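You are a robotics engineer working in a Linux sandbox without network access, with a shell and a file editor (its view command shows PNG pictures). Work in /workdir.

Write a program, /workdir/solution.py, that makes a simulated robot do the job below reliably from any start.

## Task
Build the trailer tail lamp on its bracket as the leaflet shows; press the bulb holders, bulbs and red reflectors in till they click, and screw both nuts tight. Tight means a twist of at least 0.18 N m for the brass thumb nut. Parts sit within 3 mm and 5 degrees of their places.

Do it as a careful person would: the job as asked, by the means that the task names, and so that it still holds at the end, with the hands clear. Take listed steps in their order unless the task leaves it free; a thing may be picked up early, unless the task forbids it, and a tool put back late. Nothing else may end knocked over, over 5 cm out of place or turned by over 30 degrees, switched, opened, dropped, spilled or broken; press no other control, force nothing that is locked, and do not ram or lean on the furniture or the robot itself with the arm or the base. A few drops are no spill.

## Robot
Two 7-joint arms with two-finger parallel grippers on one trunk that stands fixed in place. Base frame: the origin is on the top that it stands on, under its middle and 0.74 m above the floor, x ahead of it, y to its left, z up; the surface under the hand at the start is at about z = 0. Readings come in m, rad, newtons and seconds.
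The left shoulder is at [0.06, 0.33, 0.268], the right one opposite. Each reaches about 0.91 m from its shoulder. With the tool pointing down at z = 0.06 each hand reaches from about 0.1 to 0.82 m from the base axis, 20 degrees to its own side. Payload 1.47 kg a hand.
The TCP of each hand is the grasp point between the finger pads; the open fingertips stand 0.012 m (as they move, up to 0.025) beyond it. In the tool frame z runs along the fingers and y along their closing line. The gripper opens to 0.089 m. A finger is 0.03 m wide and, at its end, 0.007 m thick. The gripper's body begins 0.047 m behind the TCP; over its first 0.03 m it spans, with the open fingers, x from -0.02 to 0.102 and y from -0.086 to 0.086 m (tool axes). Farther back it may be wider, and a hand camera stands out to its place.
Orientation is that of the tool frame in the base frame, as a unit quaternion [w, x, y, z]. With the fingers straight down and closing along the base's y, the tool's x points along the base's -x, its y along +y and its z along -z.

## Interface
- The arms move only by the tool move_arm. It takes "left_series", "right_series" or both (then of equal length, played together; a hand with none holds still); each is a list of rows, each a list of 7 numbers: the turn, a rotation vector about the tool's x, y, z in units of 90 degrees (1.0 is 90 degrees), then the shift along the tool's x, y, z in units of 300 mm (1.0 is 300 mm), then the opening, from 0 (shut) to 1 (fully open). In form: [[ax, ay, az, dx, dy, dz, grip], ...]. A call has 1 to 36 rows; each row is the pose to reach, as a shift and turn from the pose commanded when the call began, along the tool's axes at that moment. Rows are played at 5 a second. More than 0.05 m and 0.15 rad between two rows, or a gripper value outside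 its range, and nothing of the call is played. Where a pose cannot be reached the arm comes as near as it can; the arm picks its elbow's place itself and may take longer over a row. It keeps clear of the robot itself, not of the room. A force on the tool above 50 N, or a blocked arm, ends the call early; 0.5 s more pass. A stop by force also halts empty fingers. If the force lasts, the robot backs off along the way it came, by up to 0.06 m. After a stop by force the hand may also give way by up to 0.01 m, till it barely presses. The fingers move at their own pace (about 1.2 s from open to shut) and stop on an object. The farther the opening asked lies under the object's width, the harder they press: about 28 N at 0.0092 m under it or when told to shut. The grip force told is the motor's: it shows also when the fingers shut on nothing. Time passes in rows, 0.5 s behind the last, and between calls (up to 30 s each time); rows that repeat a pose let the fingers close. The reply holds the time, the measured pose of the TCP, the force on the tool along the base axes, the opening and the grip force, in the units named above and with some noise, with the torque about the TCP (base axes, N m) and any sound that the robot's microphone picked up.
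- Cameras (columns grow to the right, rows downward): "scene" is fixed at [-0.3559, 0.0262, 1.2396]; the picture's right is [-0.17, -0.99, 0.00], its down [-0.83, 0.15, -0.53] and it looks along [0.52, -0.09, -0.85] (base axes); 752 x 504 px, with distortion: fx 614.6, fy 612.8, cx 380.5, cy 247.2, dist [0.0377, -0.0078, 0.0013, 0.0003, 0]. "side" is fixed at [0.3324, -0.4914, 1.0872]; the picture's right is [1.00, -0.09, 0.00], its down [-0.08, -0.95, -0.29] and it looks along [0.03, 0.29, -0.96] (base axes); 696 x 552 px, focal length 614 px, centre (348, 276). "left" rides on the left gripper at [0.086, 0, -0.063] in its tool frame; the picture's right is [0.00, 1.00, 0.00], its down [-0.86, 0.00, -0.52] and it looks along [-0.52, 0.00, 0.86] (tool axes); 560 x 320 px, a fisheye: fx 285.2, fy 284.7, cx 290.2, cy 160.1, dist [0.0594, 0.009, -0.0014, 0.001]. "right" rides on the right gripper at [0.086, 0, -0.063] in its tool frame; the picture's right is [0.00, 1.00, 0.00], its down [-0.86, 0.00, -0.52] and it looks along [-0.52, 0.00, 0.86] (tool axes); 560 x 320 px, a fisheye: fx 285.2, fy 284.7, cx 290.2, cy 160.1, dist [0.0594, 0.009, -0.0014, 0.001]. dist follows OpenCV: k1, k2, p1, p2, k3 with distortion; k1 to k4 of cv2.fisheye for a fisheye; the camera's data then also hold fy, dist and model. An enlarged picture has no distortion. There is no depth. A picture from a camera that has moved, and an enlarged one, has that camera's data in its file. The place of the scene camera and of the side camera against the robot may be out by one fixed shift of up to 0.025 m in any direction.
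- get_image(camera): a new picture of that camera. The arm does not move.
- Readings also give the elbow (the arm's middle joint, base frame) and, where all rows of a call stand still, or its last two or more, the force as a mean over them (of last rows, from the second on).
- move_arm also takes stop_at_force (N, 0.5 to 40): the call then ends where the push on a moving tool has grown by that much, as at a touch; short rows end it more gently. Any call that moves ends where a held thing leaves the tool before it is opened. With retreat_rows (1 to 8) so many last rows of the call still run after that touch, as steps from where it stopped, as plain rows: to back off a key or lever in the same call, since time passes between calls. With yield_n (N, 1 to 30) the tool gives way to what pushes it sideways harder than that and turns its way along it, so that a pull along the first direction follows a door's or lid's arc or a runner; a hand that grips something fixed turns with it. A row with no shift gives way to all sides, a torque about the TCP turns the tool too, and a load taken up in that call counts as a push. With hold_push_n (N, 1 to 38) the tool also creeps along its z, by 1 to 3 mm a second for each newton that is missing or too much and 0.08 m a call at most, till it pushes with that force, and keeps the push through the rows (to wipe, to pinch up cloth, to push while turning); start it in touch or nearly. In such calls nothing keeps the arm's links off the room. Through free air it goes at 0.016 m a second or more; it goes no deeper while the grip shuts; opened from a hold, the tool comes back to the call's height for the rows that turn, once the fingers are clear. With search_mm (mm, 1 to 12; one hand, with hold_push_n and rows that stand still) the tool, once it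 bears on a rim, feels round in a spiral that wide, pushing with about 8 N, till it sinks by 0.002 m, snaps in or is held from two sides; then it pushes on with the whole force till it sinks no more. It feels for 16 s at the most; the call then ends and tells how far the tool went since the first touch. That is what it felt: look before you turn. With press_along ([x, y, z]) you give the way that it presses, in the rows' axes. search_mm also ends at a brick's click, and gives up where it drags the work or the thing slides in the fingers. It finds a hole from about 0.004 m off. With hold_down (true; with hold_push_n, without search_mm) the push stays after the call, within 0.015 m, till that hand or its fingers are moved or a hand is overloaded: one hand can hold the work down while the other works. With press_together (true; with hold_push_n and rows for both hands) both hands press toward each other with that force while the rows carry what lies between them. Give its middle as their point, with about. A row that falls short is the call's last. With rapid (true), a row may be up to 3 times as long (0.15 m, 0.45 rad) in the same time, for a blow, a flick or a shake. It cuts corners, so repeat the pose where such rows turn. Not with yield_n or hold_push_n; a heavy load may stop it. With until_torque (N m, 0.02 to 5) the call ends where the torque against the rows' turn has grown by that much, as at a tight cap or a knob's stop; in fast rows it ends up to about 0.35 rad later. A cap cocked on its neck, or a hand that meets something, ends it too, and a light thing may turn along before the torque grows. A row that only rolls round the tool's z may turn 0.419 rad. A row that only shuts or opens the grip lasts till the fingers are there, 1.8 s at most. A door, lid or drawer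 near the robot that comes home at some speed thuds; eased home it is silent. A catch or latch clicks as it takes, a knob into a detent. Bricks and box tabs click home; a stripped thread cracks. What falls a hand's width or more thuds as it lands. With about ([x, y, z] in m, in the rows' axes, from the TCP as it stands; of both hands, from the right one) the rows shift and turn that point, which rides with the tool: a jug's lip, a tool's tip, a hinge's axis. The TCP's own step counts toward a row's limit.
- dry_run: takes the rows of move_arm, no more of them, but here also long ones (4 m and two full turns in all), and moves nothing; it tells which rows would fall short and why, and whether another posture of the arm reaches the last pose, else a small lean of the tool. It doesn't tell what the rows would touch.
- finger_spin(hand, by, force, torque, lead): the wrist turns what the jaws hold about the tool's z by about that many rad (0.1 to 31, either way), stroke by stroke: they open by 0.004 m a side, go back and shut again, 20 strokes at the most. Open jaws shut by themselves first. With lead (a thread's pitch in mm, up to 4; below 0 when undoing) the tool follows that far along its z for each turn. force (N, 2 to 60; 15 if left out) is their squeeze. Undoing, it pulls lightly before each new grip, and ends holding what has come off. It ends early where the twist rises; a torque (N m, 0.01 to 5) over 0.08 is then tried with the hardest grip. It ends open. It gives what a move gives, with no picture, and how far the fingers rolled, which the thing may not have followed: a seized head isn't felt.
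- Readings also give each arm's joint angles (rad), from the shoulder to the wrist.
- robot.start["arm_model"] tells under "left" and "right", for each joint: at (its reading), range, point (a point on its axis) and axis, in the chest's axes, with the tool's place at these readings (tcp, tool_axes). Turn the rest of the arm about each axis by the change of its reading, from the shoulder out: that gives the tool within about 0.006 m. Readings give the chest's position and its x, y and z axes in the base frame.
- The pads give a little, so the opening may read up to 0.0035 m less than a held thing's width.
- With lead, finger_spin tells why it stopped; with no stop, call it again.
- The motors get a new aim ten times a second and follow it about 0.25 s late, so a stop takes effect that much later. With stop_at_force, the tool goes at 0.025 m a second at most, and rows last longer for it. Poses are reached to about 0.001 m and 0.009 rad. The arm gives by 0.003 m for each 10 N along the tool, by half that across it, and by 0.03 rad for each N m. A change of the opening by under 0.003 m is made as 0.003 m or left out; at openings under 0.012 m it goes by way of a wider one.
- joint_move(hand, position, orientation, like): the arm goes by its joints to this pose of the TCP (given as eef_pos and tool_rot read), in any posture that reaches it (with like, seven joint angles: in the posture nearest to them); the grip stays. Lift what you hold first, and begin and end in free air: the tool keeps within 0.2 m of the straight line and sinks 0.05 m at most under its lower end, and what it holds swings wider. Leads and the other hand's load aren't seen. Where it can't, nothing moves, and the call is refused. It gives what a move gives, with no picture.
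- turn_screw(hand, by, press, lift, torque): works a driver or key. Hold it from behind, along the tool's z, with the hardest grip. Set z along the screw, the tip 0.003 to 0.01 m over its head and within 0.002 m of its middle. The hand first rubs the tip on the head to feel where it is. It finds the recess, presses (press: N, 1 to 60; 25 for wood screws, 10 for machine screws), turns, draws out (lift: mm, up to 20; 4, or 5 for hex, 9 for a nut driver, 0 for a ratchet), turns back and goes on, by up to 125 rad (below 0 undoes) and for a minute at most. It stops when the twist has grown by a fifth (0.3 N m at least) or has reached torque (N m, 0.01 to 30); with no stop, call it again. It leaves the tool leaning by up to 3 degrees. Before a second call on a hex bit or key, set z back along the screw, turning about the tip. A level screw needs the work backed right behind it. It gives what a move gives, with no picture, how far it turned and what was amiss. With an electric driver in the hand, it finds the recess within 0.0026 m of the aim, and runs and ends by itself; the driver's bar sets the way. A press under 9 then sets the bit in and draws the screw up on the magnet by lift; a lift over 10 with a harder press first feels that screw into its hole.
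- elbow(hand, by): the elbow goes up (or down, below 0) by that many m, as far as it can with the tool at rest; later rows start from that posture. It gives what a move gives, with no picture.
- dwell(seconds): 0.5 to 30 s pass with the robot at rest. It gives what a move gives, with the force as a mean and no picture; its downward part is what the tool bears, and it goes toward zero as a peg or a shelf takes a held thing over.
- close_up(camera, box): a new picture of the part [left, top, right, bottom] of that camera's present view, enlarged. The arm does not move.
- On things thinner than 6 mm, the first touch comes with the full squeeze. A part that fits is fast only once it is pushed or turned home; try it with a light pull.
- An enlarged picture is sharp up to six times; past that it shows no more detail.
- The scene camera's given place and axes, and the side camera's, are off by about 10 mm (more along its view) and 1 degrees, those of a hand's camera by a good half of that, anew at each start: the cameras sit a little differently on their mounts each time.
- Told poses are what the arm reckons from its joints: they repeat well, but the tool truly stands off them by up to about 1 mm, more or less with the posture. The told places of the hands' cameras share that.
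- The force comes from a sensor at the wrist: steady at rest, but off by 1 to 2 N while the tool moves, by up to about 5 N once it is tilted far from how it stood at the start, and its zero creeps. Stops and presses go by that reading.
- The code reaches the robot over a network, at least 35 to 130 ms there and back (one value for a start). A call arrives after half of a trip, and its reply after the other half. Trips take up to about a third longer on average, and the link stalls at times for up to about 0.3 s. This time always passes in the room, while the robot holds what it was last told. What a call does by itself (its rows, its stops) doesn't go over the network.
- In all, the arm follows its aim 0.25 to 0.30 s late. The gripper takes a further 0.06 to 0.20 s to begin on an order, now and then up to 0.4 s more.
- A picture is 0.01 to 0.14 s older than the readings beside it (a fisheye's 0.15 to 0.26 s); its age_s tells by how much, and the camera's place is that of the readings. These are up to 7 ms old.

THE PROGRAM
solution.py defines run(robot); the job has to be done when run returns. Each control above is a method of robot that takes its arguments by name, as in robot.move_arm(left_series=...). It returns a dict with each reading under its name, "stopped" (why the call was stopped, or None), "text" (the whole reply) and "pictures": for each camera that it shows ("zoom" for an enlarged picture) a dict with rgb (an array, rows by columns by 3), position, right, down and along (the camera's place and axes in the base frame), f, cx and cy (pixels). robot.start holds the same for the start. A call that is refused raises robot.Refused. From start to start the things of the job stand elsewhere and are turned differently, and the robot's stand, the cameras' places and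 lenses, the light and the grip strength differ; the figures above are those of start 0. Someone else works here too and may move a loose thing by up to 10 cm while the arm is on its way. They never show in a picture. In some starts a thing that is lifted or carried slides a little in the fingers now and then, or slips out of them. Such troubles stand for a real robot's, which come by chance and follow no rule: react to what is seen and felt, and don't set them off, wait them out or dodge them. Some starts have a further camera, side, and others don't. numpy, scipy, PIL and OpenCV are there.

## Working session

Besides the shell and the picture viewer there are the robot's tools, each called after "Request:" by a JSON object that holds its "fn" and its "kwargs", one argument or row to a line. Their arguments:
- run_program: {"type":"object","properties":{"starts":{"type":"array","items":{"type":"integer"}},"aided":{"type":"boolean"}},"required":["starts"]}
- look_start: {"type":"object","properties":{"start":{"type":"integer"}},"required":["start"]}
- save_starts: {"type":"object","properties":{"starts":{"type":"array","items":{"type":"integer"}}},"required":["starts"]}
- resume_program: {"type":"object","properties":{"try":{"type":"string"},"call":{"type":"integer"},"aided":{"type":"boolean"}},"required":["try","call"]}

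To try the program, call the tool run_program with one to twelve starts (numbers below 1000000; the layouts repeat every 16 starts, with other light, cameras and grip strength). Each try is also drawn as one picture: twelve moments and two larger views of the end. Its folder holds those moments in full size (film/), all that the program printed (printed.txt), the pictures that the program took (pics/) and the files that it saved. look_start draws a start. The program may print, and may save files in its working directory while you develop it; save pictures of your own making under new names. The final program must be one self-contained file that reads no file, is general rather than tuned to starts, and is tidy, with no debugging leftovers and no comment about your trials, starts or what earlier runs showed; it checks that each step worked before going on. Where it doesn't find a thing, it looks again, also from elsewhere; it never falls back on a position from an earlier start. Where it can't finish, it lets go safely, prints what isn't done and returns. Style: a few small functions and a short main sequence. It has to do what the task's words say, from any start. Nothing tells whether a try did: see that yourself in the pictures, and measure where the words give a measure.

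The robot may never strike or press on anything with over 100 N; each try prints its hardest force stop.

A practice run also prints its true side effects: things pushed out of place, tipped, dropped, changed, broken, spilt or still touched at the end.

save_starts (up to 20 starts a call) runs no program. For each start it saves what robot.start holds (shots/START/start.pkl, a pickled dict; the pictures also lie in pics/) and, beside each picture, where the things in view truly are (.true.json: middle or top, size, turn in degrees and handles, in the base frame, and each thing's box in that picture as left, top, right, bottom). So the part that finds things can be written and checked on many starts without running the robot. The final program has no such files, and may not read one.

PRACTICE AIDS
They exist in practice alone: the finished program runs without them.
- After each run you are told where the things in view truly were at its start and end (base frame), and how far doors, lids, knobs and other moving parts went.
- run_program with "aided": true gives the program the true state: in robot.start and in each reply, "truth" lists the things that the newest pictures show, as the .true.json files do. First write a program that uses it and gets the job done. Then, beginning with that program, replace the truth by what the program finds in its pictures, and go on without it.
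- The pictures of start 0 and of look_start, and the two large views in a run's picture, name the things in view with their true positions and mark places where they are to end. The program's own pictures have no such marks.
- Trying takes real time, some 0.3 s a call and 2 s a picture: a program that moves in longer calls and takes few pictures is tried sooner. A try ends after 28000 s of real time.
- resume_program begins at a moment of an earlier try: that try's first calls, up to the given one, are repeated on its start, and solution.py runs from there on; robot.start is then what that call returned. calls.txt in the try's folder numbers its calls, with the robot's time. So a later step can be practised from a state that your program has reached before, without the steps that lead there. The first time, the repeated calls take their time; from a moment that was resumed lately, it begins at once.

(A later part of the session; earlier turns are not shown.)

```bash
cd /workdir && cat src/70_world.py src/80_planning.py src/85_handling.py src/89_main.py
```

```text
# ---------------------------------------------------------------- knowing where everything is

SURE, HUNCH = 0.55, 0.3  # the likeness from which a thing counts as seen, or as worth a closer look
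FURNITURE = [GASKET, COVER, RACK, TAPE, CAN]
SMALL_PARTS = [*HOLDERS, *BULBS, *LENSES, CUP, CUP, CUP, NUT, NUT, REFLECTOR, REFLECTOR]


@dataclass(eq=False)
class Part:
    """One thing on the bench. It has no pose while it is in a hand or not found."""
    kind: Kind
    pose: Pose = None
    last_seen: np.ndarray = None
    handled: bool = False
    clicked: bool = False
    fitted: bool = False

    def __str__(self):
        return self.kind.name

    @property
    def middle(self):
        return self.pose @ self.kind.shape.middle

    def lose(self):
        self.last_seen, self.pose = self.middle if self.pose else self.last_seen, None

    def stances(self):
        """The ways in which it may rest, each with the turns to try. Once handled, it may have fallen over."""
        kind = self.kind
        if not self.handled:
            return [(kind.stance, kind.yaws)]
        if not kind.round:
            return [(kind.resting(0), kind.yaws), (upright([0, 0, 0.015]), kind.yaws)]
        return [(kind.resting(0), (0,)), (kind.resting(np.pi / 2), around(24)), (kind.resting(np.pi), (0,))]


def first(cell, kind):
    return next(part for part in cell.parts if part.kind is kind)


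def bench(cell):
    return block(cell.lamp, (-0.66, 0.66), (-0.42, 0.42), (-1, 1))


def squared(kind, pose):
    """The pose with a slight tilt taken out; a round thing that lies is rolled till its y is level."""
    axis = pose.R[:, 2]
    if np.sin(pose.tilt) < 0.05:
        return Pose(pose.p, turn(np.cross(axis, UP * np.sign(axis[2]))) @ pose.R)
    side = unit(np.cross(UP, axis))
    return Pose(pose.p, np.array([np.cross(side, axis), side, axis]).T) if kind.round else pose


def examine(views, kind, pose, blocks, spread=None):
    """Fit a thing from a rough pose. Gives how well the views show it there, and its pose."""
    shape = kind.shape
    if spread is None and np.sin(pose.tilt) < 0.05:
        spread = [0.01, 0.01, 0.001, 0.005, 0.005, 1e-4 if kind.round else 0.2]
    spread = spread or [0.01, 0.01, 0.002, 0.06, 0.06, 0.2]
    pose = fit(views, shape, pose, spread, shape.step * np.array([1.5, 1.2, 0.8, 0.5, 0.3, 0.2]), blocks)
    each = [fit([view], shape, pose, [0.001] * 3 + [0.003] * 3, [0.001, 0.0005], blocks) for view in views] if views[1:] else [pose]
    scores, shares = np.array([likeness(view, shape, own, blocks) for view, own in zip(views, each)]).T
    weights = (shares / [np.linalg.norm(view.camera.p - pose.p) for view in views]) ** 2 + 1e-9
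    return np.average(scores, weights=weights) * min(1.0, shares.max() / 0.6), squared(kind, pose)


def recognise(cell, views, kinds, within):
    """Give places to the missing things of some kinds, the clearest first; doubtful ones are kept as hunches."""
    blocks, found, checked = cell.blocks(), [], []
    missing = [part for part in cell.parts if part.kind in kinds and not part.pose and all(arm.load is not part for arm in cell.arms)]
    for view, part in itertools.product(views, {(part.kind, part.handled): part for part in missing}.values()):
        for stance, yaws in part.stances():
            for guess in guesses(view, part.kind.shape, stance, yaws, blocks, 4, within):
                found.append((*examine([view], part.kind, guess, blocks), part.kind, view))
    for score, pose, kind, view in sorted(found, key=lambda f: -f[0]):
        if score > HUNCH and all(k is not kind or np.linalg.norm(p.p - pose.p) > 2 * kind.shape.step for _, p, k in checked):
            near = [v for v in views if v is view or np.linalg.norm(v.camera.p - pose.p) < 0.55]
            checked.append((*examine(near, kind, pose, blocks), kind))
    for score, pose, kind in sorted(checked, key=lambda f: -f[0]):
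        part, middle = next((part for part in missing if part.kind is kind and not part.pose), None), pose @ kind.shape.middle
        if part and within.distance(middle) < 0 < gap(np.r_[middle, 0.003][None], cell.own + cell.blocks()):
            if score > SURE:
                part.pose = pose
            elif score > HUNCH:
                cell.hunches.append((score, kind, middle))


def take_stock(cell, views):
    """Find what is missing in the views: large things first, as they hide the small ones."""
    recognise(cell, views, [LEAFLET], block(cell.lamp, (-0.4, 0.4), (0.1, 0.42), (0, 0.3)))
    recognise(cell, views, FURNITURE, bench(cell))
    rack, rest, gasket = (first(cell, kind) for kind in (RACK, REST, GASKET))
    if gasket.pose and not rest.pose:
        rest.pose = gasket.pose @ GASKET.stance.inverse()
    views = [view for view in views if np.linalg.norm(view.camera.p - view.point) < 0.6]
    if rack.pose:
        recognise(cell, views, [WASHER], block(rack.pose, (-0.045, 0.045), (-0.02, 0.02), (0, 0.03)))
    recognise(cell, views, SMALL_PARTS + [part.kind for part in cell.parts if part.handled], bench(cell))
    if first(cell, LEAFLET).pose:
        cell.keep_out.pop("leaflet", None)
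    if all(first(cell, kind).pose for kind in (TAPE, CAN)):
        cell.keep_out.pop("unseen", None)


def places_to_look(cell, part):
    """Where to look for a part, from how far and how widely: at hunches, where it was last seen, and all over."""
    points = cell.lamp @ grid((-0.54, 0.54), (-0.3, 0.3), 0.18)
    start = cell.lamp.p if part.last_seen is None else part.last_seen * [1, 1, 0]
    points = [start] * 2 + sorted(points[points[:, 0] > -0.2], key=lambda point: np.linalg.norm(point - start))
    size = np.ptp(part.kind.shape.skin, axis=0).max()
    for point in points * 2:
        for _ in range(3):
            hunches = [h for h in cell.hunches if h[1] is part.kind and gap(np.r_[h[2], 0][None], cell.blocks()) > 0]
            if hunches:
                place = max(hunches, key=lambda h: h[0])[2]
                yield place * [1, 1, 0], 0.22 + 0.6 * size, 0.25 + size
                cell.hunches = [h for h in cell.hunches if h[1] is not part.kind or np.linalg.norm(h[2] - place) > 0.03]
        yield point, 0.3 + 0.4 * size, 0.55


def look_for(cell, part):
    """Take new pictures, from changing sides, till a missing part shows."""
    for count, (point, distance, angle) in enumerate(places_to_look(cell, part)):
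        if part.pose:
            return
        view = look_at(cell.arms, point, distance, angle, whim=min(2.0, 0.7 * count))
        if view:
            take_stock(cell, [view])
    if not part.pose:
        raise Trouble(f"the {part} is nowhere to be seen")


def find_bracket(cell):
    """Look over the bench from high up, with either arm and in several directions, till the bracket shows."""
    cell.keep_out["unseen"] = block(upright([0, 0, 0]), (-2, 2), (-2, 2), (0, 0.27))
    arms, views, found = sorted(cell.arms, key=lambda arm: abs(arm.pose.p[1])), [], []
    for inward, lean in ((0.45, 0.6), (0.2, 0.75), (0.6, 0.35), (0.0, 0.5)):
        for arm in arms + arms[:1]:
            bearing = -inward * np.sign(arm.chain.shoulder[1])
            lookout = downward(arm.chain.shoulder * [1, 1, 0] + level(bearing) * 0.27 + UP * 0.44, bearing, lean)
            for posture in arm.postures([lookout], (0.0,))[0]:
                if np.linalg.norm(arm.pose.p - lookout.p) > 0.02:
                    arm.travel(posture, tries=3)
        for arm in arms:
            views.append(view := View(arm, arm.pose @ CAMERA @ [0, -0.05, 1], 0.75))
            for guess in guesses(view, BRACKET.shape, BRACKET.stance, BRACKET.yaws, (), 3, post([0, 0, -1], 0.9, 2)):
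                pose = fit([view], BRACKET.shape, guess, [0.02, 0.02, 0.005, 0.01, 0.01, 0.05], [0.008, 0.005, 0.003, 0.002])
                found.append((np.prod(likeness(view, BRACKET.shape, pose)), upright(pose.p * [1, 1, 0], pose.yaw)))
        if any(score > SURE for score, _ in found):
            return max(found, key=lambda f: f[0])[1], views
    raise Trouble("the bracket is nowhere to be seen")


def calibrate(arm, views, lamp):
    """Work out from pictures of the bracket how the camera sits on the hand; gives the bracket's pose."""
    shape = BRACKET.shape
    views = [view for view in views if view.arm is arm and view.sees(lamp @ shape.skin).mean() > 0.4]
    if len(views) >= 2:
        reaches = np.array([12, 12, 8, 8, 5, 5, 3, 2, 1, 0.6, 0.6]) * MM
        lamp = fit(views, shape, lamp, [0.02, 0.02, 1e-4, 1e-4, 1e-4, 0.05], reaches, calibrate=True)
        if np.median([likeness(view, shape, lamp)[0] for view in views]) > SURE:
            return lamp
    raise Trouble(f"the {arm.name} camera does not agree with itself on the bracket")


def lookout_points(cell):
    """Points on the bench whose surroundings together cover it."""
    points = [[u, v if abs(u) > 0.3 else min(v, 0.1), 0] for u in (-0.45, -0.16, 0.16, 0.45) for v in (-0.32, -0.05, 0.22)]
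    return [point for point in cell.lamp @ points if point[0] > -0.2]


def survey(cell):
    """Find the bracket, calibrate both cameras on it, and find everything else."""
    lamp, views = find_bracket(cell)
    cell.lamp = lamp
    cell.parts = [Part(BRACKET, lamp)] + [Part(kind) for kind in [LEAFLET, REST, *FURNITURE, *SMALL_PARTS, WASHER, WASHER]]
    cell.keep_out = {"wall": block(lamp, (-2, 2), (0.39, 1), (0, 2)), "unseen": block(lamp, (-2, 2), (-2, 2), (0, 0.13)),
                     "leaflet": block(lamp, (-0.3, 0.3), (0.17, 0.4), (0, 0.29))}
    for arm in cell.arms:
        arm.choose_rest()
    for arm in cell.arms:
        views += [look_at([arm], lamp @ [0, -0.02, 0], 0.3, 0.55, 0.45, side + np.array([-0.6, -0.2, 0.2, 0.6])) for side in around(3)]
        views += [look_at([arm], point, 0.42, 0.55, 0.35) for point in lookout_points(cell) if (point[1] > 0) == (arm.name == "left")]
    views = [view for view in views if view]
    left, right = (calibrate(arm, views, lamp) for arm in cell.arms)
    cell.lamp = cell.parts[0].pose = upright((left.p + right.p) * [0.5, 0.5, 0], heading(left.R[:, 0] + right.R[:, 0]))
    take_stock(cell, views)
    for part in cell.parts:
        if part.kind is not REST:
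            look_for(cell, part)


# ---------------------------------------------------------------- choosing how to move a part

HOVER = 0.07


@dataclass
class Plan:
    """One pick and place: which arm, how it holds the part, and its postures above both ends."""
    cost: float
    arm: Arm
    hold: Pose
    opening: float
    source: Pose
    target: Pose
    above_source: np.ndarray
    above_target: np.ndarray


def slant(tool):
    return np.pi - tool.tilt


def floor_under(kind, pose):
    """The part's pose above the lowest level that the fingertips may reach beside it."""
    heights = (pose @ kind.shape.skin)[:, 2]
    margin = min(0.002, np.ptp(heights) / 5)
    return pose.shifted(-UP * max(margin, heights.min() + min(kind.grip.lowest, margin)))


def holds(kind, floors):
    """Tool poses in a part's frame that grip it well and keep the fingertips above the floors, each with a cost."""
    line, length = np.linspace(*kind.grip.band, 16)[:, None] * UP, np.ptp(kind.grip.band)
    offsets = grid((-0.012, 0.012), (-0.015, 0.028), 0.0005)[:, [0, 2, 1]]
    for lean in around(32)[:17]:
        axes = downward([0, 0, 0], 0, lean).R
        tips = line.mean(0) + offsets @ axes.T
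        corners = tips[:, None] + np.outer([-0.015, 0.015], axes[:, 0])
        clear = np.all([(floor @ corners)[..., 2].min(1) > -1e-6 for floor in floors], 0)
        across, _, ahead = np.moveaxis((line - tips[:, None]) @ axes, -1, 0)
        covered = length * ((np.abs(across) < 0.013) & (ahead < -0.0005)).mean(1) * clear
        k = np.argmax(covered + clear * (0.05 * offsets[:, 2] - 0.1 * np.abs(offsets[:, 0])))
        if covered[k] > min(0.005, 0.4 * length):
            hold = Pose(tips[k] - tip_reach(kind.grip.width) * axes[:, 2], axes)
            cost = max(0.0, 1 - covered[k] / min(length, 0.012)) + 20 * abs(offsets[k, 0])
            yield from [(cost, hold), (cost, hold.spun(np.pi))]


def reach(arm, tools, backs, openings, but):
    """At which of the tool poses an arm can work, coming from some way back: numbers, costs, and postures back there."""
    q, numbers = arm.postures(tools)
    if not len(q):
        return numbers, np.zeros(0), q
    hand = np.concatenate([hand_balls(opening) for opening in openings])
    hand[hand[:, 3] > 0.01, 3] += 0.004
    true, rooms, deep = np.ones(len(q), bool), [arm.clearance(q, hand, but)], q
    for share in (0.1, 0.4, 1.0):
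        q, solved = arm.chain.solve([tools[k].shifted(share * backs[k]) for k in numbers], q)
        true &= solved & (np.abs(q - deep).max(1) < 1.0)
        rooms.append(arm.clearance(q, hand, but))
    true &= (np.min(rooms, 0) > [0.0003, 0.001, -0.0005]).all(1)
    tight = np.clip(1 - np.min(rooms[1:], 0)[:, :2] / [0.007, 0.02], 0, 1) ** 2 @ [1.5, 1.0]
    limits = np.minimum(deep - arm.chain.low, arm.chain.high - deep).min(1)
    cost = tight + 0.3 * np.abs(deep[:, 2]) + 0.05 * deep[:, 4] ** 2 + 2 * np.maximum(0, 0.35 - limits) + np.maximum(0, 0.9 - deep[:, 3])
    return numbers[true], cost[true], q[true]


def plan_move(cell, part, targets, extra, floor, rise, steepest, whim):
    """The best way to bring a part to one of the target poses, which all have the same side down; or None."""
    kind, sources, best = part.kind, part.kind.alike(part.pose), None
    options = []
    for cost, hold in holds(kind, [floor_under(kind, part.pose), floor]):
        slants = slant(part.pose @ hold), slant(targets[0] @ hold)
        if slants[0] < 1.25 and slants[1] < steepest:
            cost += slants[0] ** 2 + (1.25 * slants[1] / steepest) ** 2
            options += [(cost + narrow + 0.3 * arm.resting + whim * cell.random.random(), arm, hold, kind.grip.width + play)
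                        for narrow, play in ((0.0, 0.018), (0.7, 0.009)) for arm in cell.arms]
    for cost, arm, hold, opening in sorted(options, key=lambda option: option[0]):
        if best and cost > best.cost - 0.25:
            break
        tools = [source @ hold for source in sources]
        i, taking, start = reach(arm, tools, [-HOVER * tool.R[:, 2] for tool in tools], (opening, kind.grip.width), [part])
        if len(i):
            k, placing, end = reach(arm, [t @ hold for t in targets], [UP * rise] * len(targets), (kind.grip.width + 0.009,), [part])
            total = cost + taking[:, None] + placing + extra[k] + 0.06 * np.linalg.norm((start[:, None] - end) * JOINT_WEIGHTS, axis=2)
            total += whim * cell.random.random((len(i), 1)) + whim * cell.random.random(len(k))
            if len(k) and (not best or total.min() < best.cost):
                a, b = np.unravel_index(np.argmin(total), total.shape)
                best = Plan(total[a, b], arm, hold, opening, sources[i[a]], targets[k[b]], start[a], end[b])
    return best


def plan_fitting(cell, part, step, whim):
    """A move straight to the part's seat, or None."""
    targets = part.kind.alike(step.seat(cell.lamp).shifted(UP * step.play))
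    floor = upright([0, 0, -part.kind.grip.lowest])
    return plan_move(cell, part, targets, np.zeros(len(targets)), floor, step.entry + 0.03 - step.play, 0.62, whim)


def free_spots(cell, part, seat):
    """Open places on the bench, near the part and easy for an arm that can also work at the seat; with costs."""
    spots = cell.lamp @ grid((-0.58, 0.58), (-0.33, 0.33), 0.02)
    size = np.ptp(part.kind.shape.skin, axis=0).max() / 2
    room = gap(np.c_[spots, np.full(len(spots), size)][:, None], [*cell.own, *cell.blocks([part]), *cell.keep_out.values()])
    reaches = [np.linalg.norm(np.r_[[seat.p], spots][:, :2] - arm.chain.shoulder[:2], axis=1) for arm in cell.arms]
    awkward = np.maximum(np.abs(np.array(reaches) - 0.46) - 0.17, 0)
    cost = 8 * (awkward[:, 1:] + awkward[:, :1]).min(0) + 20 * np.maximum(0, 0.06 - room) + 100 * (room < 0.012)
    cost += 1.5 * np.linalg.norm(spots - part.middle, axis=1) + np.linalg.norm(spots - seat.p, axis=1)
    for _ in range(24):
        k = np.argmin(cost)
        if cost[k] < 100:
            yield spots[k], cost[k]
        cost[np.linalg.norm(spots - spots[k], axis=1) < 0.07] = np.inf


def plan_relay(cell, part, step, whim):
    """A move to an open place: standing, where it can be fitted from; failing that, lying on its side."""
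    kind, spots = part.kind, list(free_spots(cell, part, step.seat(cell.lamp)))
    for tilt in (0, np.pi / 2) if kind.round else (0,):
        stance = kind.resting(tilt)
        for group in [spots[k:k + 6] for k in range(0, len(spots), 6)]:
            targets = [upright(spot, yaw) @ stance for spot, _ in group for yaw in around(12)]
            plan = plan_move(cell, part, targets, np.repeat([cost for _, cost in group], 12), floor_under(kind, stance), 0.06, 1.25, whim)
            if plan:
                here, part.pose = part.pose, plan.target
                onward, part.pose = tilt or plan_fitting(cell, part, step, 0.0), here
                if onward:
                    return plan
    raise Trouble(f"no arm can take the {part} from where it lies")


def plan_next(cell, part, step, whim):
    """The next move for a part, and whether it leads to the seat."""
    plan = plan_fitting(cell, part, step, whim)
    return (plan, True) if plan else (plan_relay(cell, part, step, whim), False)


# ---------------------------------------------------------------- handling the parts

def go(arm, posture):
    if not arm.travel(posture, tries=3):
        raise Trouble(f"the {arm.name} arm finds no way")


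def look_close(arm, kind, pose):
    return View(arm, pose @ kind.shape.middle, 0.4 if kind.round else 0.7)


def pick_up(cell, part, plan):
    """Look at the part from just above, grip it and lift it. False where it is not where the plan has it."""
    arm, kind = plan.arm, part.kind
    arm.set_fingers(plan.opening)
    go(arm, plan.above_source)
    view = look_close(arm, kind, plan.source)
    score, pose = examine([view], kind, plan.source, cell.blocks([part]))
    if score < 0.8 * SURE:
        part.lose()
        take_stock(cell, [view])
        return False
    part.pose = pose
    if np.abs(pose @ kind.shape.skin - plan.source @ kind.shape.skin).max() > 0.005:
        return False
    tool, way = pose @ plan.hold, (pose @ plan.hold).R[:, 2]
    arm.home_in(tool.shifted(-0.05 * way))
    if arm.feel(0.05 * way, 5, 0.005) and (tool.p - arm.pose.p) @ way > 0.002:
        arm.move(tool.shifted(-HOVER * way))
        raise Trouble(f"the fingers met something beside the {part}")
    arm.set_fingers(0)
    if abs(arm.opening + 0.0005 - kind.grip.width) > 0.003:
        arm.set_fingers(plan.opening)
        arm.move(tool.shifted(-HOVER * way))
        raise Trouble(f"the fingers did not close on the {part}")
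    arm.load, arm.in_hand = part, plan.hold.inverse().shifted((tool.p - arm.pose.p) @ tool.R * [1, 0, 1])
    part.pose, part.handled = None, True
    arm.move(tool.shifted(UP * 0.06), 0.015)
    return True


def check_load(arm):
    """Take a picture of what the hand holds and see how it sits in the fingers now."""
    kind, tool = arm.load.kind, arm.pose
    view = View(arm, tool @ arm.in_hand @ kind.shape.middle, 0.7)
    reaches = np.array([3, 2, 1.5, 1, 0.6, 0.4]) * MM
    pose = fit([view], kind.shape, tool @ arm.in_hand, [0.002, 0.0003, 0.001, 0.003, 0.02, 0.003], reaches, axes=tool.R)
    if likeness(view, kind.shape, pose)[0] > HUNCH:
        arm.in_hand = tool.inverse() @ pose
    return view


def lamp_in(view, blocks):
    """The bracket's pose as the arm that took the view has to reckon it, just here."""
    cell = view.arm.cell
    spread, reaches = [0.001, 0.001, 0.0005, 0.002, 0.002, 0.003], np.array([2, 1.5, 1, 0.6, 0.5]) * MM
    return fit([view], BRACKET.shape, cell.lamp, spread, reaches, cell.blocks([first(cell, BRACKET)]) + blocks)


def let_go(arm):
    part, arm.load = arm.load, None
    part.pose = squared(part.kind, arm.pose @ arm.in_hand)
    arm.set_fingers(part.kind.grip.width + 0.009)
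    arm.move(arm.aim.shifted(UP * HOVER), 0.015)


def set_down(arm, target):
    """Lower the load onto the bench in the target pose, and let go."""
    part = arm.load
    arm.move((target @ arm.in_hand.inverse()).shifted(UP * 0.02))
    if not arm.feel(-UP * 0.03, 2.5, 0.0015):
        raise Trouble(f"the {part} did not meet the bench")
    let_go(arm)
    part.pose = target


def insert(arm, step, target):
    """Lower the load into its seat, feeling round for the way in where it catches; and let go."""
    cell, part = arm.cell, arm.load
    for attempt in range(3):
        view = check_load(arm)
        lamp = lamp_in(view, part.kind.shape.blocks(arm.pose @ arm.in_hand))
        seat = Pose(step.seat(lamp).p, turn(UP * (lamp.yaw - cell.lamp.yaw)) @ target.R)
        tool = seat @ arm.in_hand.inverse()
        arm.home_in(tool.shifted(UP * (step.entry + 0.008)))
        arm.feel(-UP * (step.entry + 0.012))
        if arm.pose.p[2] - tool.p[2] > step.play:
            arm.move(arm.aim, linger=2, hold_push_n=8, search_mm=3 + attempt, press_along=(-UP @ arm.aim.R).tolist())
        if arm.pose.p[2] - tool.p[2] < step.play:
            let_go(arm)
            part.pose = seat
            return
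        arm.move(tool.shifted(UP * (step.entry + 0.03)), 0.012)
    raise Trouble(f"the {part} does not go into its seat")


def check_seat(arm, part, step):
    """Look at a part that should be in its seat, and take its pose from the picture."""
    cell, kind = arm.cell, part.kind
    view, spread = look_close(arm, kind, part.pose), [0.0006, 0.0006, 0.003, 0.02, 0.02, 1e-4 if kind.round else 0.01]
    fits = [examine([view], kind, part.pose.shifted(UP * z), cell.blocks([part]), spread) for z in {0.0, step.play - 0.002, step.entry}]
    score, part.pose = max(fits, key=lambda f: f[0])
    if score < HUNCH:
        part.lose()


def work_above(cell, part, height, opening):
    """Bring an empty hand upright over a part that is in its seat; gives the arm and the tool pose at that height."""
    tools, found = [downward([*part.pose.p[:2], height + tip_reach(opening)], yaw) for yaw in around(16)], []
    for arm in cell.arms:
        numbers, costs, postures = reach(arm, tools, [UP * 0.05] * 16, (opening,), [part])
        found += zip(costs + arm.effort(postures) + 0.5 * arm.resting, [arm] * len(costs), numbers, postures)
    for _, arm, k, posture in sorted(found, key=lambda f: f[0])[:4]:
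        arm.set_fingers(opening)
        if arm.travel(posture):
            return arm, tools[k]
    raise Trouble(f"no arm can work above the {part}")


def press_home(cell, part, step):
    """Push on the part with the fingertips, harder and harder, till it clicks."""
    top = step.seat(cell.lamp).p[2] + part.kind.shape.skin[:, 2].max()
    arm, tool = work_above(cell, part, top, step.fingers)
    arm.home_in(tool.shifted(UP * (step.entry + 0.003)))
    clicks, zero = cell.clicks, arm.force
    if arm.feel(-UP * (step.entry + 0.008), 3) and arm.pose.p[2] - tool.p[2] < step.play + 0.001:
        touch = arm.pose
        for push in (5, 10, 15, 20, 25, 30, 35, 39, 42):
            force = arm.force - zero
            yielding = (arm.aim.p - touch.p) / max(force[2], 8.0) * (push - force[2])  # the arm bends outward under load
            shift = (touch.p - arm.pose.p + 0.00015 * force + yielding) * [1, 1, 0] - UP * 0.0003 * (push - force[2])
            reply = arm.move(arm.aim.nudged(np.r_[np.clip(shift, -0.003, 0.003), turn_vector(touch.R @ arm.pose.R.T)]), 0.001, linger=2)
            if cell.clicks > clicks or reply["stopped"]:
                break
        arm.move(touch, 0.004)
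    arm.move(tool.shifted(UP * HOVER))
    part.clicked |= cell.clicks > clicks
    return arm


def screw_tight(cell, part, step):
    """Spin the nut down its stud till the twist reaches its mark."""
    arm, tool = work_above(cell, part, step.seat(cell.lamp).p[2] + 0.014, 0.036)
    arm.move(tool.shifted(UP * 0.02))
    for count in range(6):
        arm.home_in(tool.shifted(-UP * min(0.0025 * count, 0.007)))
        reply = arm.heed(cell.call("finger_spin", hand=arm.name, by=4 * np.pi, lead=1.25, torque=0.25), None)
        arm.asked, tool = arm.opening, Pose(tool.p, downward(tool.p, arm.pose.yaw).R)
        if "rose to the torque" in reply["text"]:
            part.clicked = True
            break
    arm.move(arm.aim.shifted(UP * HOVER), 0.015)
    return arm


def recover(cell, plan):
    """After a trouble: note what has slipped away, and put what is still held back where it came from."""
    for arm in [arm for arm in cell.arms if arm.load]:
        try:
            arm.heed(cell.call("dwell", seconds=0.5), arm.aim)
            arm.move(arm.aim.shifted(UP * max(0.0, 0.13 - arm.aim.p[2])))
            go(arm, plan.above_source)
            check_load(arm)
            set_down(arm, plan.source)
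        except Slipped:
            arm.load.last_seen, arm.load = arm.pose @ arm.in_hand.p, None
            arm.move(arm.aim.shifted(UP * 0.05))


# ---------------------------------------------------------------- the job

class Step:
    """Where a part belongs on the bracket, how far above that it may first touch, and how far it goes in freely (mm)."""

    def __init__(self, kind, place, entry, play, finish=None, fingers=0):
        self.kind, self.place, self.finish = kind, np.array(place) * MM, finish
        self.entry, self.play, self.fingers = entry * MM, play * MM, fingers * MM

    def seat(self, lamp):
        return lamp @ upright(self.place)

    def holds(self, lamp, part, height):
        """Whether the part is in this seat, no more than some height above home."""
        if not part.pose:
            return False
        pose = self.seat(lamp).inverse() @ part.pose
        return np.hypot(*pose.p[:2]) < 0.003 and -0.003 < pose.p[2] < height and pose.tilt < 0.085


STEPS = [Step(GASKET, (0, 0, 14), 56, 5),
         *[Step(kind, (x, 0, 4.5), 14, 7, press_home, 12) for kind, x in zip(HOLDERS, SOCKETS)],
         *[Step(CUP, (x, 0, 18), 15, 3) for x in SOCKETS],
         *[Step(kind, (x, 0, 20.5), 24, 5, press_home) for kind, x in zip(BULBS, SOCKETS)],
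         *[Step(kind, (x, 0, 37), 27, 3.5) for kind, x in zip(LENSES, SOCKETS)],
         Step(COVER, (0, 0, 18), 58, 3),
         *[Step(WASHER, (x, 0, 52), 18, 6) for x in STUDS],
         *[Step(NUT, (x, 0, 55), 15, 10, screw_tight) for x in STUDS],
         *[Step(REFLECTOR, (x, PEG_LINE, 4), 7, 4, press_home, 16) for x in STUDS]]


def install(cell, step):
    """Get one part into its seat and fast there, however many moves and second tries that takes."""
    spare = [part for part in cell.parts if part.kind is step.kind and not part.fitted]
    part = min(spare, key=lambda part: np.linalg.norm(part.middle - step.seat(cell.lamp).p) if part.pose else np.inf)
    plan, troubles = None, 0
    for _ in range(16):
        try:
            look_for(cell, part)
            if not step.holds(cell.lamp, part, step.play + 0.001):
                plan, fitting = plan_next(cell, part, step, 0.3 * troubles)
                if pick_up(cell, part, plan):
                    go(plan.arm, plan.above_target)
                    clicks = cell.clicks
                    if fitting:
                        insert(plan.arm, step, plan.target)
                        check_seat(plan.arm, part, step)
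                    else:
                        check_load(plan.arm)
                        set_down(plan.arm, plan.target)
                    part.clicked = fitting and cell.clicks > clicks
            elif step.finish and not part.clicked:
                check_seat(step.finish(cell, part, step), part, step)
            else:
                part.pose, part.fitted = step.seat(cell.lamp), True
                return
        except Trouble as trouble:
            print(f"{trouble}; trying again")
            troubles += 1
            recover(cell, plan)
    raise Trouble(f"the {part} could not be fitted")


def run(robot):
    cell, left = Cell(robot), list(STEPS)
    try:
        survey(cell)
        while left:
            install(cell, left[0])
            left.pop(0)
        print("The lamp is built.")
    except (Trouble, robot.Refused) as trouble:
        print(f"Stopped: {trouble}. Not fitted: {', '.join(step.kind.name for step in left)}.")
    for arm in cell.arms:
        if arm.rest is not None and not arm.resting:
            arm.travel(arm.rest)
```

```bash
cd /workdir && cat dev/devtools.py dev/t20.py dev/mock.py dev/data.py dev/ed.py dev/lib.py dev/log.sh dev/sheet.py
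```

```text
# ---- dev tools
import json, time, pickle
from PIL import Image
np.set_printoptions(precision=4,suppress=True,linewidth=170)
LOG=open('log.txt','w',buffering=1)
def log(*a): print(*a,file=LOG)
_call=Cell.call
def _logged(self,control,**a):
    self.n=getattr(self,'n',0)+1
    try: r=_call(self,control,**a)
    except Exception as e:
        log(f'  [{self.n}] {control} REFUSED {e}',{k:np.round(v,3).tolist() for k,v in a.items() if k in('position','like')}); raise
    h=a.get('hand') or ('left' if 'left_series' in a else 'right')
    std=('clock','left_eef','left_tool','left_contact','left_wrist','left_gripper','left_joint','left_elbow','right_eef','right_tool','right_contact','right_wrist','right_gripper','right_joint','right_elbow','chest','left joints','right joints','truth','stops so far','left_mean','right_mean')
    extra=' | '.join(l for l in r['text'].split('\n') if not l.startswith(std))
    extra=extra.replace('; the commanded pose now lies on the row\'s line, as far along as the tool got','').replace('the force on the tool changed by as much as was asked','FORCE').replace('; the commanded pose is now the measured one','')
    if 'left_eef_pos' in r and (control!='dwell' or extra):
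        o={k:v for k,v in a.items() if not k.endswith('series') and k not in('hand','position','orientation','like','press_along')}
        log(f"  [{self.n}] {r['clock']:.0f}s {control[:5]} {h[0]} {o or ''} p{r[h+'_eef_pos']} F{r[h+'_contact_force']} w{r[h+'_gripper_width']} {extra}".replace(', ',','))
    elif control=='dry_run' and 'short' in r['text']: log(f'  [{self.n}] dry',r['text'])
    return r
Cell.call=_logged
_view=View.__init__
TAG=['']
def _saved(self,arm,point,angle):
    _view(self,arm,point,angle); c=arm.cell; self.name=f'v{c.n:04d}{TAG[0]}'
    Image.fromarray(self.rgb.astype(np.uint8)).save(self.name+'.png')
    d={k:getattr(self,k) for k in('f','centre','balls')}
    d.update(arm=arm.name,point=np.array(point),told=(self.told.p,self.told.R),tool=(self.tool.p,self.tool.R),error=(arm.camera_error.p,arm.camera_error.R),reading={k:v for k,v in c.reading.items() if k not in('pictures','text','arm_model','truth')},lamp=c.lamp and (c.lamp.p,c.lamp.R))
    pickle.dump(d,open(self.name+'.pkl','wb')); log('  picture',self.name)
View.__init__=_saved
def revive(robot,s=8):
    """after a resume: give robot.start an arm model and readings"""
    st=pickle.load(open(f'/workdir/shots/{s}/start.pkl','rb'))
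    if 'left_eef_pos' not in robot.start: robot.start.update({k:v for k,v in robot.dwell(seconds=.5).items() if k!='pictures'})
    robot.start['arm_model']=robot.start.get('arm_model') or st['arm_model']; robot.start['pictures']=st['pictures']
"""planner on recorded layouts"""
exec(open('data.py').read()); import time,sys
from multiprocessing import Pool
def world(d):
    s=int(d.split('start')[-1]); c=Cell(Mock(s%16,globals())); c.lamp=Pose(*pickle.load(open(d+'/cal.pkl','rb'))['lamp'])
    c.parts=[Part(BRACKET,c.lamp)]+[Part(k) for k in [LEAFLET,REST,*FURNITURE,*SMALL_PARTS,WASHER,WASHER]]; T=pickle.load(open(d+'/truth.pkl','rb'))
    for p,(n,P) in zip(c.parts,pickle.load(open(d+'/stock.pkl','rb'))):
        p.pose=P and Pose(*P)
        if 'bulb' in n:
            t=[t for t in T if t['name']==n.replace(' ',' lamp ')][0]
            if not P or np.linalg.norm(p.middle-t['centre'])>.01: p.pose=upright(np.array(t['centre'])-[0,0,.0095],np.radians(t['yaw']))@LYING
    lf=c.parts[1]
    if (c.lamp.inverse()@lf.pose.p)[1]>.3: lf.pose=c.lamp@upright([-.069,.176,0])
    c.keep_out={"wall": block(c.lamp, (-2, 2), (0.39, 1), (0, 2))}
    for a in c.arms: a.choose_rest()
    return c
def job(d):
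    c=world(d); out=[]; t0=time.time()
    for st in STEPS:
        part=min([p for p in c.parts if p.kind is st.kind and not p.fitted],key=lambda p:np.linalg.norm(p.middle-st.seat(c.lamp).p)); s=st.kind.name.split()[-1][:4]; t=time.time()
        try:
            for k in range(4):
                plan,fitting=plan_next(c,part,st,0); a=plan.arm; s+=f' {a.name[0]}{plan.cost:.1f}'+(f'/{slant(plan.source@plan.hold):.1f}' if slant(plan.source@plan.hold)>.05 else '')+(f'\\{slant(plan.target@plan.hold):.1f}' if slant(plan.target@plan.hold)>.05 else '')
                a.set_fingers(plan.opening); go(a,plan.above_source); a.move(plan.source@plan.hold); a.set_fingers(st.kind.grip.width); a.load,a.in_hand,part.pose=part,plan.hold.inverse(),None
                a.move(a.aim.shifted(UP*.06)); go(a,plan.above_target); a.move(plan.target@plan.hold); let_go(a); part.pose=plan.target
                if fitting: break
            else: s+=' LOOP'
            part.pose=st.seat(c.lamp)
            if st.finish is press_home: work_above(c,part,part.pose.p[2]+st.kind.shape.skin[:,2].max(),st.fingers)
            if st.finish is screw_tight: work_above(c,part,part.pose.p[2]+.014,.036)
        except Trouble as e:
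            s+=f' FAIL({e}) at {part.pose and part.pose.p.round(3)}'
            for a in c.arms: a.load=None
        part.pose,part.fitted=st.seat(c.lamp),True; out.append(s+(f' [{time.time()-t:.0f}s]' if time.time()-t>10 else ''))
    return d[-2:],round(time.time()-t0),'; '.join(out)
if __name__=='__main__':
    with Pool(2,maxtasksperchild=1) as p:
        for r in p.imap(job,[r for r in RUNS if r[-2:] in sys.argv[1:]] or RUNS): print(*r,flush=True)
import pickle,numpy as np
from scipy.spatial.transform import Rotation
class Mock:
    """kinematic stand-in for the robot"""
    class Refused(Exception): pass
    def __init__(self,s,L):
        self.L=L; self.start=pickle.load(open(f'/workdir/shots/{s}/start.pkl','rb'))
        self.r={k:v for k,v in self.start.items() if k not in('pictures','arm_model')}; self.r['stopped']=None; self.r['text']=''
        self.ch={h:L['Chain'](self.start['arm_model'][h],np.array(self.start['chest position'])) for h in('left','right')}
        for h in self.ch: self.setq(h,np.array(self.r[h+'_joint angles'])); self.start[h+'_eef_pos']=self.r[h+'_eef_pos']; self.start[h+'_tool_rot']=self.r[h+'_tool_rot']
    def setq(self,h,q):
        P=self.ch[h].poses(q[None])[0]; self.r[h+'_joint angles']=q.tolist(); self.r[h+'_eef_pos']=P.p.tolist(); self.r[h+'_tool_rot']=np.roll(Rotation.from_matrix(P.R).as_quat(),1).tolist()
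    def joint_move(self,hand,position,orientation,like):
        self.r['clock']+=1.2+np.abs(np.array(like)-self.r[hand+'_joint angles']).max(); self.setq(hand,np.array(like)); return dict(self.r)
    def dwell(self,seconds): self.r['clock']+=seconds; return dict(self.r)
    def dry_run(self,**k): return dict(text='all fine')
    def move_arm(self,**k):
        for h in self.ch:
            if h+'_series' in k:
                rows=np.array(k[h+'_series']); q=np.array(self.r[h+'_joint angles']); P=self.ch[h].poses(q[None])[0]
                g=P@self.L['Pose'](rows[-1,3:6]*.3,self.L['turn'](rows[-1,:3]*np.pi/2)); qq,ok=self.ch[h].solve([g],[q])
                if not ok[0]: print('   mock: falls short',g.p)
                self.setq(h,qq[0]); self.r[h+'_gripper_width']=rows[-1,6]*.089; self.r['clock']+=.6+.2*len(rows)
        return dict(self.r)
    def close_up(self,camera,box):
        q=np.array(self.r[camera+'_joint angles']); C=self.ch[camera].poses(q[None])[0]@self.L['CAMERA']; self.r['clock']+=.2
        return dict(text='',pictures=dict(zoom=dict(rgb=np.zeros((560,560,3),np.uint8),f=450.,cx=280.,cy=280.,position=C.p,right=C.R[:,0],down=C.R[:,1],along=C.R[:,2])))
"""offline access to saved views"""
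import pickle,glob,os,types
from PIL import Image
from util import tile
exec(open('/workdir/dev/lib.py').read())
from mock import Mock
def load_view(c,base,calibrated=False):
    d=pickle.load(open(base+'.pkl','rb')); v=View.__new__(View); v.arm=c.arms[d['arm']=='right']
    v.rgb=np.array(Image.open(base+".png").convert("RGB")); v.f,v.centre,v.balls,v.point=d['f'],d['centre'],d['balls'],d['point']
    v.told,v.tool,v.name,v.d=Pose(*d['told']),Pose(*d['tool']),os.path.basename(base),d
    if calibrated: v.arm.camera_error=Pose(*d['error'])
    v.develop(); return v
def load_run(d):
    s=int(d.split('start')[-1].strip('/')); c=Cell(Mock(s%16,globals())); c.dir=d
    c.views=[load_view(c,f[:-4]) for f in sorted(glob.glob(d+'/v0*.pkl'))]
    if os.path.exists(d+'/truth.pkl'): c.truth=pickle.load(open(d+'/truth.pkl','rb'))
    if os.path.exists(d+'/cal.pkl'):
        k=pickle.load(open(d+'/cal.pkl','rb')); c.lamp=Pose(*k['lamp'])
        for a in c.arms: a.camera_error=Pose(*k[a.name])
    return c
def overlay(v,items,crop=None,size=None,label=None):
    """items: (shape,pose[,colour]); crop: (point, half size in m)"""
    im=v.rgb.astype(np.uint8).copy(); o=np.zeros(2); k=1.
    if crop is not None:
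        h=crop[1]*v.f/np.linalg.norm(crop[0]-v.camera.p); o=v.pixels(np.array(crop[0]))-h; k=size/2/h
        im=cv2.warpAffine(im,np.array([[k,0,-o[0]*k],[0,k,-o[1]*k]]),(size,size),flags=cv2.INTER_CUBIC)
    for it in items:
        sh,pose=it[:2]; P=pose@sh.edges(pose.inverse()@v.camera.p)[0]; P=P[v.sees(P)]
        for u in (v.pixels(P)-o)*k: cv2.circle(im,(int(round(u[0]*16)),int(round(u[1]*16))),13,it[2] if len(it)>2 else (0,255,0),-1,cv2.LINE_AA,4)
    cv2.putText(im,v.name if label is None else label,(2,11),0,.38,(255,0,255),1); return im
RUNS=sorted(glob.glob('/workdir/runs/01[56]_start*'))
def plan(v,F,xs,ys,res,grid=.02,z=0):
    X,Y=np.meshgrid(np.arange(*xs,res),np.arange(ys[1],ys[0],-res)); im=sample(v.rgb,v.pixels(F@np.stack([X,Y,X*0+z],-1))).astype(np.uint8); ov=im.copy()
    for x in np.arange(np.ceil(xs[0]/grid),xs[1]/grid)*grid:
        k=int(round((x-xs[0])/res)); cv2.line(ov,(k,0),(k,9999),(0,255,0),1); cv2.putText(im,'%d'%round(x*1000),(k+1,10),0,.33,(255,0,255),1)
    for y in np.arange(np.ceil(ys[0]/grid),ys[1]/grid)*grid:
        k=int(round((ys[1]-y)/res)); cv2.line(ov,(0,k),(9999,k),(0,255,0),1); cv2.putText(im,'%d'%round(y*1000),(1,k-1),0,.33,(255,0,255),1)
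    return cv2.addWeighted(im,.75,ov,.25,0)
def sub(p,*pairs):
    p='/workdir/src/'+p if not p.startswith('/') else p; s=open(p).read()
    for a,b in pairs:
        assert s.count(a)==1,(p,a,s.count(a)); s=s.replace(a,b)
    open(p,'w').write(s)
def between(p,a,b,new):
    p='/workdir/src/'+p; s=open(p).read(); i=s.index(a); j=s.index(b,i) if b else len(s); open(p,'w').write(s[:i]+new+s[j:])
import glob,sys
sys.tracebacklimit=8; pass
for _f in sorted(glob.glob('/workdir/src/[0-8]*.py')): exec(compile(open(_f).read(),_f,'exec'))
np.set_printoptions(precision=4,suppress=True,linewidth=170)
#!/bin/bash
d=${1:-$(ls -d /workdir/runs/* | tail -1)}; echo $d; cut -c1-${W:-220} $d/log.txt
import sys,glob,cv2,numpy as np
from PIL import Image
from util import tile
def sheet(files,path,n=4,scale=1.0):
    ims=[]
    for f in files:
        im=np.array(Image.open(f).convert('RGB')); im=cv2.resize(im,None,fx=scale,fy=scale,interpolation=cv2.INTER_AREA)
        cv2.putText(im,f.split('/')[-1][:-4],(3,12),0,.42,(255,0,255),1); ims.append(im)
    tile(ims,n,path)
if __name__=='__main__':
    n=int(sys.argv[1]); s=float(sys.argv[2]); sheet(sys.argv[3:],'/tmp/a.png',n,s); print(Image.open(sys.argv[3]).size)
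```

```bash
cd /workdir/dev && export OMP_NUM_THREADS=1 OPENBLAS_NUM_THREADS=1 && timeout 560 python3 t20.py 2>&1 | tail -30
```

```text
t0 37 gask l0.4; hold l2.5/0.6\0.6; hold l0.1; hold l1.4/0.2\0.2 [12s]; cup r0.4; cup r0.1; cup r0.1; bulb r2.6/0.8\0.8 r1.6/0.4\0.4; bulb l1.2/0.4\0.4 r2.3/0.6\1.0 r0.3; bulb r2.3/0.8\0.8 r0.2; lens l0.4; lens r0.4; lens r0.1; cove r0.1; wash r0.0; wash r0.1; nut r1.7/0.4\0.4; nut r1.5/0.4\0.4; refl r0.9/0.2\0.2; refl r0.4
t1 179 gask l1.2/0.2\0.2; hold l1.1/0.2\0.2; hold l0.6/0.2\0.2 FAIL(no arm can work above the red holder) at [ 0.221 -0.249  0.005]; hold l1.0/0.2\0.2 FAIL(no arm can work above the white holder) at [ 0.22  -0.311  0.005]; cup r1.0/0.2\0.2; cup r1.0/0.2\0.2; cup r1.5/0.4\0.4; bulb r2.1/0.6\1.0 l0.5; bulb FAIL(no arm can take the red bulb from where it lies) at [ 0.168 -0.17   0.014] [11s]; bulb l2.9/1.0\0.6 FAIL(the left arm finds no way) at [-0.056  0.064  0.009] [21s]; lens r1.1/0.2\0.2; lens r2.4/0.6\0.6; lens r1.3/0.2\0.2; cove r1.7/0.4\0.4; wash r0.4/0.2\0.2; wash r1.0/0.2\0.2; nut r0.5; nut r1.2/0.2\0.2 FAIL(no arm can work above the nut) at [ 0.22  -0.369  0.055]; refl r3.1/0.6\0.6; refl l3.4/1.0\0.6 l1.2 l1.2 l1.2 LOOP FAIL(no arm can work above the reflector) at [ 0.154 -0.369  0.004] [119s]
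34 21 gask l0.3; hold l2.7/0.4\0.4; hold l0.1; hold l0.2; cup l0.0; cup r1.3/0.4\0.4; cup r0.3; bulb l2.3/0.8\0.8 l0.2; bulb l2.3/0.6\1.0 l0.2; bulb l2.5/0.8\0.8 l0.3; lens l0.8/0.2\0.2; lens l1.1/0.4\0.4; lens l0.0; cove l0.0; wash l0.0; wash l0.1; nut l0.1; nut l0.2; refl l0.4; refl l0.6
35 19 gask l0.4; hold l1.3/0.4\0.4; hold l0.4; hold l0.1; cup l0.0; cup r1.2/0.2\0.2; cup r0.4; bulb r1.9/1.0\0.6 l0.5; bulb FAIL(no arm can take the red bulb from where it lies) at [0.867 0.169 0.01 ]; bulb l2.4/0.8\0.8 l0.2; lens l1.4/0.4\0.4; lens l0.1; lens l1.1/0.4\0.4; cove l0.2; wash l0.0; wash l0.1; nut l0.1; nut l0.3; refl l0.4; refl l0.6
36 26 gask l0.3; hold r0.9/0.2\0.2; hold l0.5; hold l0.1; cup l0.0; cup l0.1; cup l2.9/1.0\1.0 l1.1/0.4\0.4; bulb l2.2/0.6\1.0 l0.2; bulb l2.2/0.6\1.0 l0.2; bulb l2.5/0.8\0.8 l1.7/0.4\0.4; lens l0.1; lens l0.1; lens l0.1; cove l0.1; wash l0.4; wash l0.2; nut l0.1; nut l0.2; refl l0.8; refl l0.4
37 20 gask l0.3; hold l0.6; hold l0.1; hold l0.1; cup l0.5/0.2\0.2; cup r0.4; cup r0.1; bulb l2.3/0.6\1.0 l0.2; bulb l2.8/0.6\1.0 l0.6; bulb l1.9/0.5\1.0 l0.2; lens r2.7/0.6\0.6; lens r0.0; lens r0.2; cove r0.3; wash r0.0; wash r0.4; nut r0.1; nut l0.5; refl l3.3/0.6\0.6; refl l0.4
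38 262 gask l1.2/0.2\0.2; hold l0.2; hold l0.6/0.2\0.2 FAIL(no arm can work above the red holder) at [ 0.22  -0.25   0.004]; hold l1.3/0.2\0.2 FAIL(no arm can work above the white holder) at [ 0.22  -0.312  0.004]; cup l0.0; cup r1.3/0.2\0.2; cup r1.5/0.4\0.4; bulb r2.5/0.6\1.0 l0.5; bulb r3.4/0.6\1.0 FAIL(the right arm finds no way) at [ 0.005 -0.14   0.01 ] [22s]; bulb r3.8/0.6\1.0 r1.4/0.2\0.2 FAIL(no arm can work above the white bulb) at [ 0.22  -0.312  0.02 ]; lens r0.8/0.2\0.2; lens l1.8/0.4\0.4 [28s]; lens r1.7/0.4\0.4; cove r2.7/0.6\0.6; wash r0.3/0.2\0.2; wash r1.0/0.2\0.2; nut r0.6; nut r1.2/0.2\0.2 FAIL(no arm can work above the nut) at [ 0.22  -0.37   0.055]; refl r1.3/0.2\0.2; refl l3.4/1.0\0.6 l1.2/0.2\0.2 l1.2/0.2\0.2 l1.1 LOOP FAIL(no arm can work above the reflector) at [ 0.154 -0.37   0.004] [183s]
39 29 gask l0.4; hold l0.2; hold l0.1; hold l0.1; cup l0.3; cup l1.5/0.4\0.4; cup l0.1; bulb r2.2/0.6\1.0 l0.6; bulb l0.8/0.2\0.2 l0.5 l0.5 l0.5 LOOP [12s]; bulb l2.0/0.6\1.0 l0.2; lens r1.1/0.2\0.2; lens r0.7/0.2\0.2; lens r0.3; cove r0.1; wash l0.3; wash l0.1; nut l0.1; nut l0.2; refl l0.4; refl l2.0/0.4\0.4
41 23 gask l0.4; hold l0.1; hold l0.1; hold l0.1; cup l0.1; cup l0.3; cup l2.1/0.6\0.6; bulb l3.0/0.8\0.8 l0.4; bulb l2.3/0.6\1.0 l0.3; bulb l2.3/0.6\1.0 l0.1; lens r2.2/0.4\0.4; lens r0.0; lens r0.1; cove r0.3; wash r0.3; wash r0.5/0.2\0.2; nut r0.4; nut r2.3/0.6\0.6; refl l0.7; refl l0.4
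43 81 gask l3.4/0.2\0.2 l0.5; hold l0.1; hold r0.5; hold r0.1; cup l0.3; cup l0.7/0.2\0.2; cup r0.4; bulb r0.5 r0.5 r0.5 r0.5 LOOP [36s]; bulb r0.7/0.2\0.2 r2.1/0.4\1.2 r0.2; bulb l1.0/0.2\0.2 l0.6/0.2\0.2 l0.6/0.2\0.2 l0.6/0.2\0.2 LOOP [17s]; lens l2.2/0.6\0.6; lens l1.0/0.2\0.2; lens r1.6/0.2\0.2; cove r0.0; wash l2.2/0.4\0.4; wash r2.0/0.4\0.4; nut r0.5; nut l1.4/0.2\0.2; refl l0.4; refl l0.4
44 28 gask l0.3; hold l0.1; hold l0.1; hold l0.1; cup l1.5/0.4\0.4; cup l0.1; cup l0.5; bulb r1.1/0.2\0.2 r0.6/0.2\0.2 r0.6/0.2\0.2 r0.6/0.2\0.2 LOOP [10s]; bulb l2.3/0.6\1.0 l0.3; bulb l2.0/0.8\0.8 l0.3; lens l0.4; lens l0.1; lens l0.1; cove l0.0; wash l0.0; wash l0.1; nut l0.1; nut l0.2; refl l0.6; refl l0.6
45 34 gask l0.7/0.2\0.2; hold l0.1; hold r1.0; hold l0.4; cup l0.1; cup r0.3; cup l1.0/0.2\0.2; bulb l2.1/0.6\1.0 l0.2; bulb r1.2/0.2\0.2 r2.0/0.8\0.8 r0.2; bulb r1.3/0.4\0.4 r1.8/0.8\0.8 r0.2 [11s]; lens r0.1; lens r0.1; lens l0.7; cove l0.0; wash l0.0; wash l0.1; nut l0.4; nut l0.2; refl l0.8; refl l0.4
46 20 gask l0.4; hold r2.9/0.6\0.6; hold l0.4; hold l0.1; cup l0.1; cup l0.9/0.2\0.2; cup r1.1/0.2\0.2; bulb l2.4/0.6\1.0 l0.2; bulb l1.8/0.6\1.0 l0.2; bulb r2.4/0.6\1.0 r0.2; lens l0.9/0.2\0.2; lens r0.4; lens r0.1; cove r0.0; wash r0.1; wash r0.1; nut r0.1; nut l0.4; refl l0.4; refl l0.4
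   mock: falls short [0.28741663 0.43387688 0.09026447]
47 21 gask l0.4; hold l0.2; hold l0.3; hold l0.1; cup l0.0; cup l0.1; cup l0.0; bulb l2.8/0.8\0.8 l0.3; bulb l2.1/0.6\1.0 l0.3; bulb l2.0/0.6\1.0 l0.2; lens l0.7/0.2\0.2; lens l1.1/0.4\0.4; lens r1.0/0.2\0.2; cove r0.1; wash l0.3; wash l0.1; nut l0.2; nut l0.2; refl l0.4; refl l1.8/0.4\0.4
```

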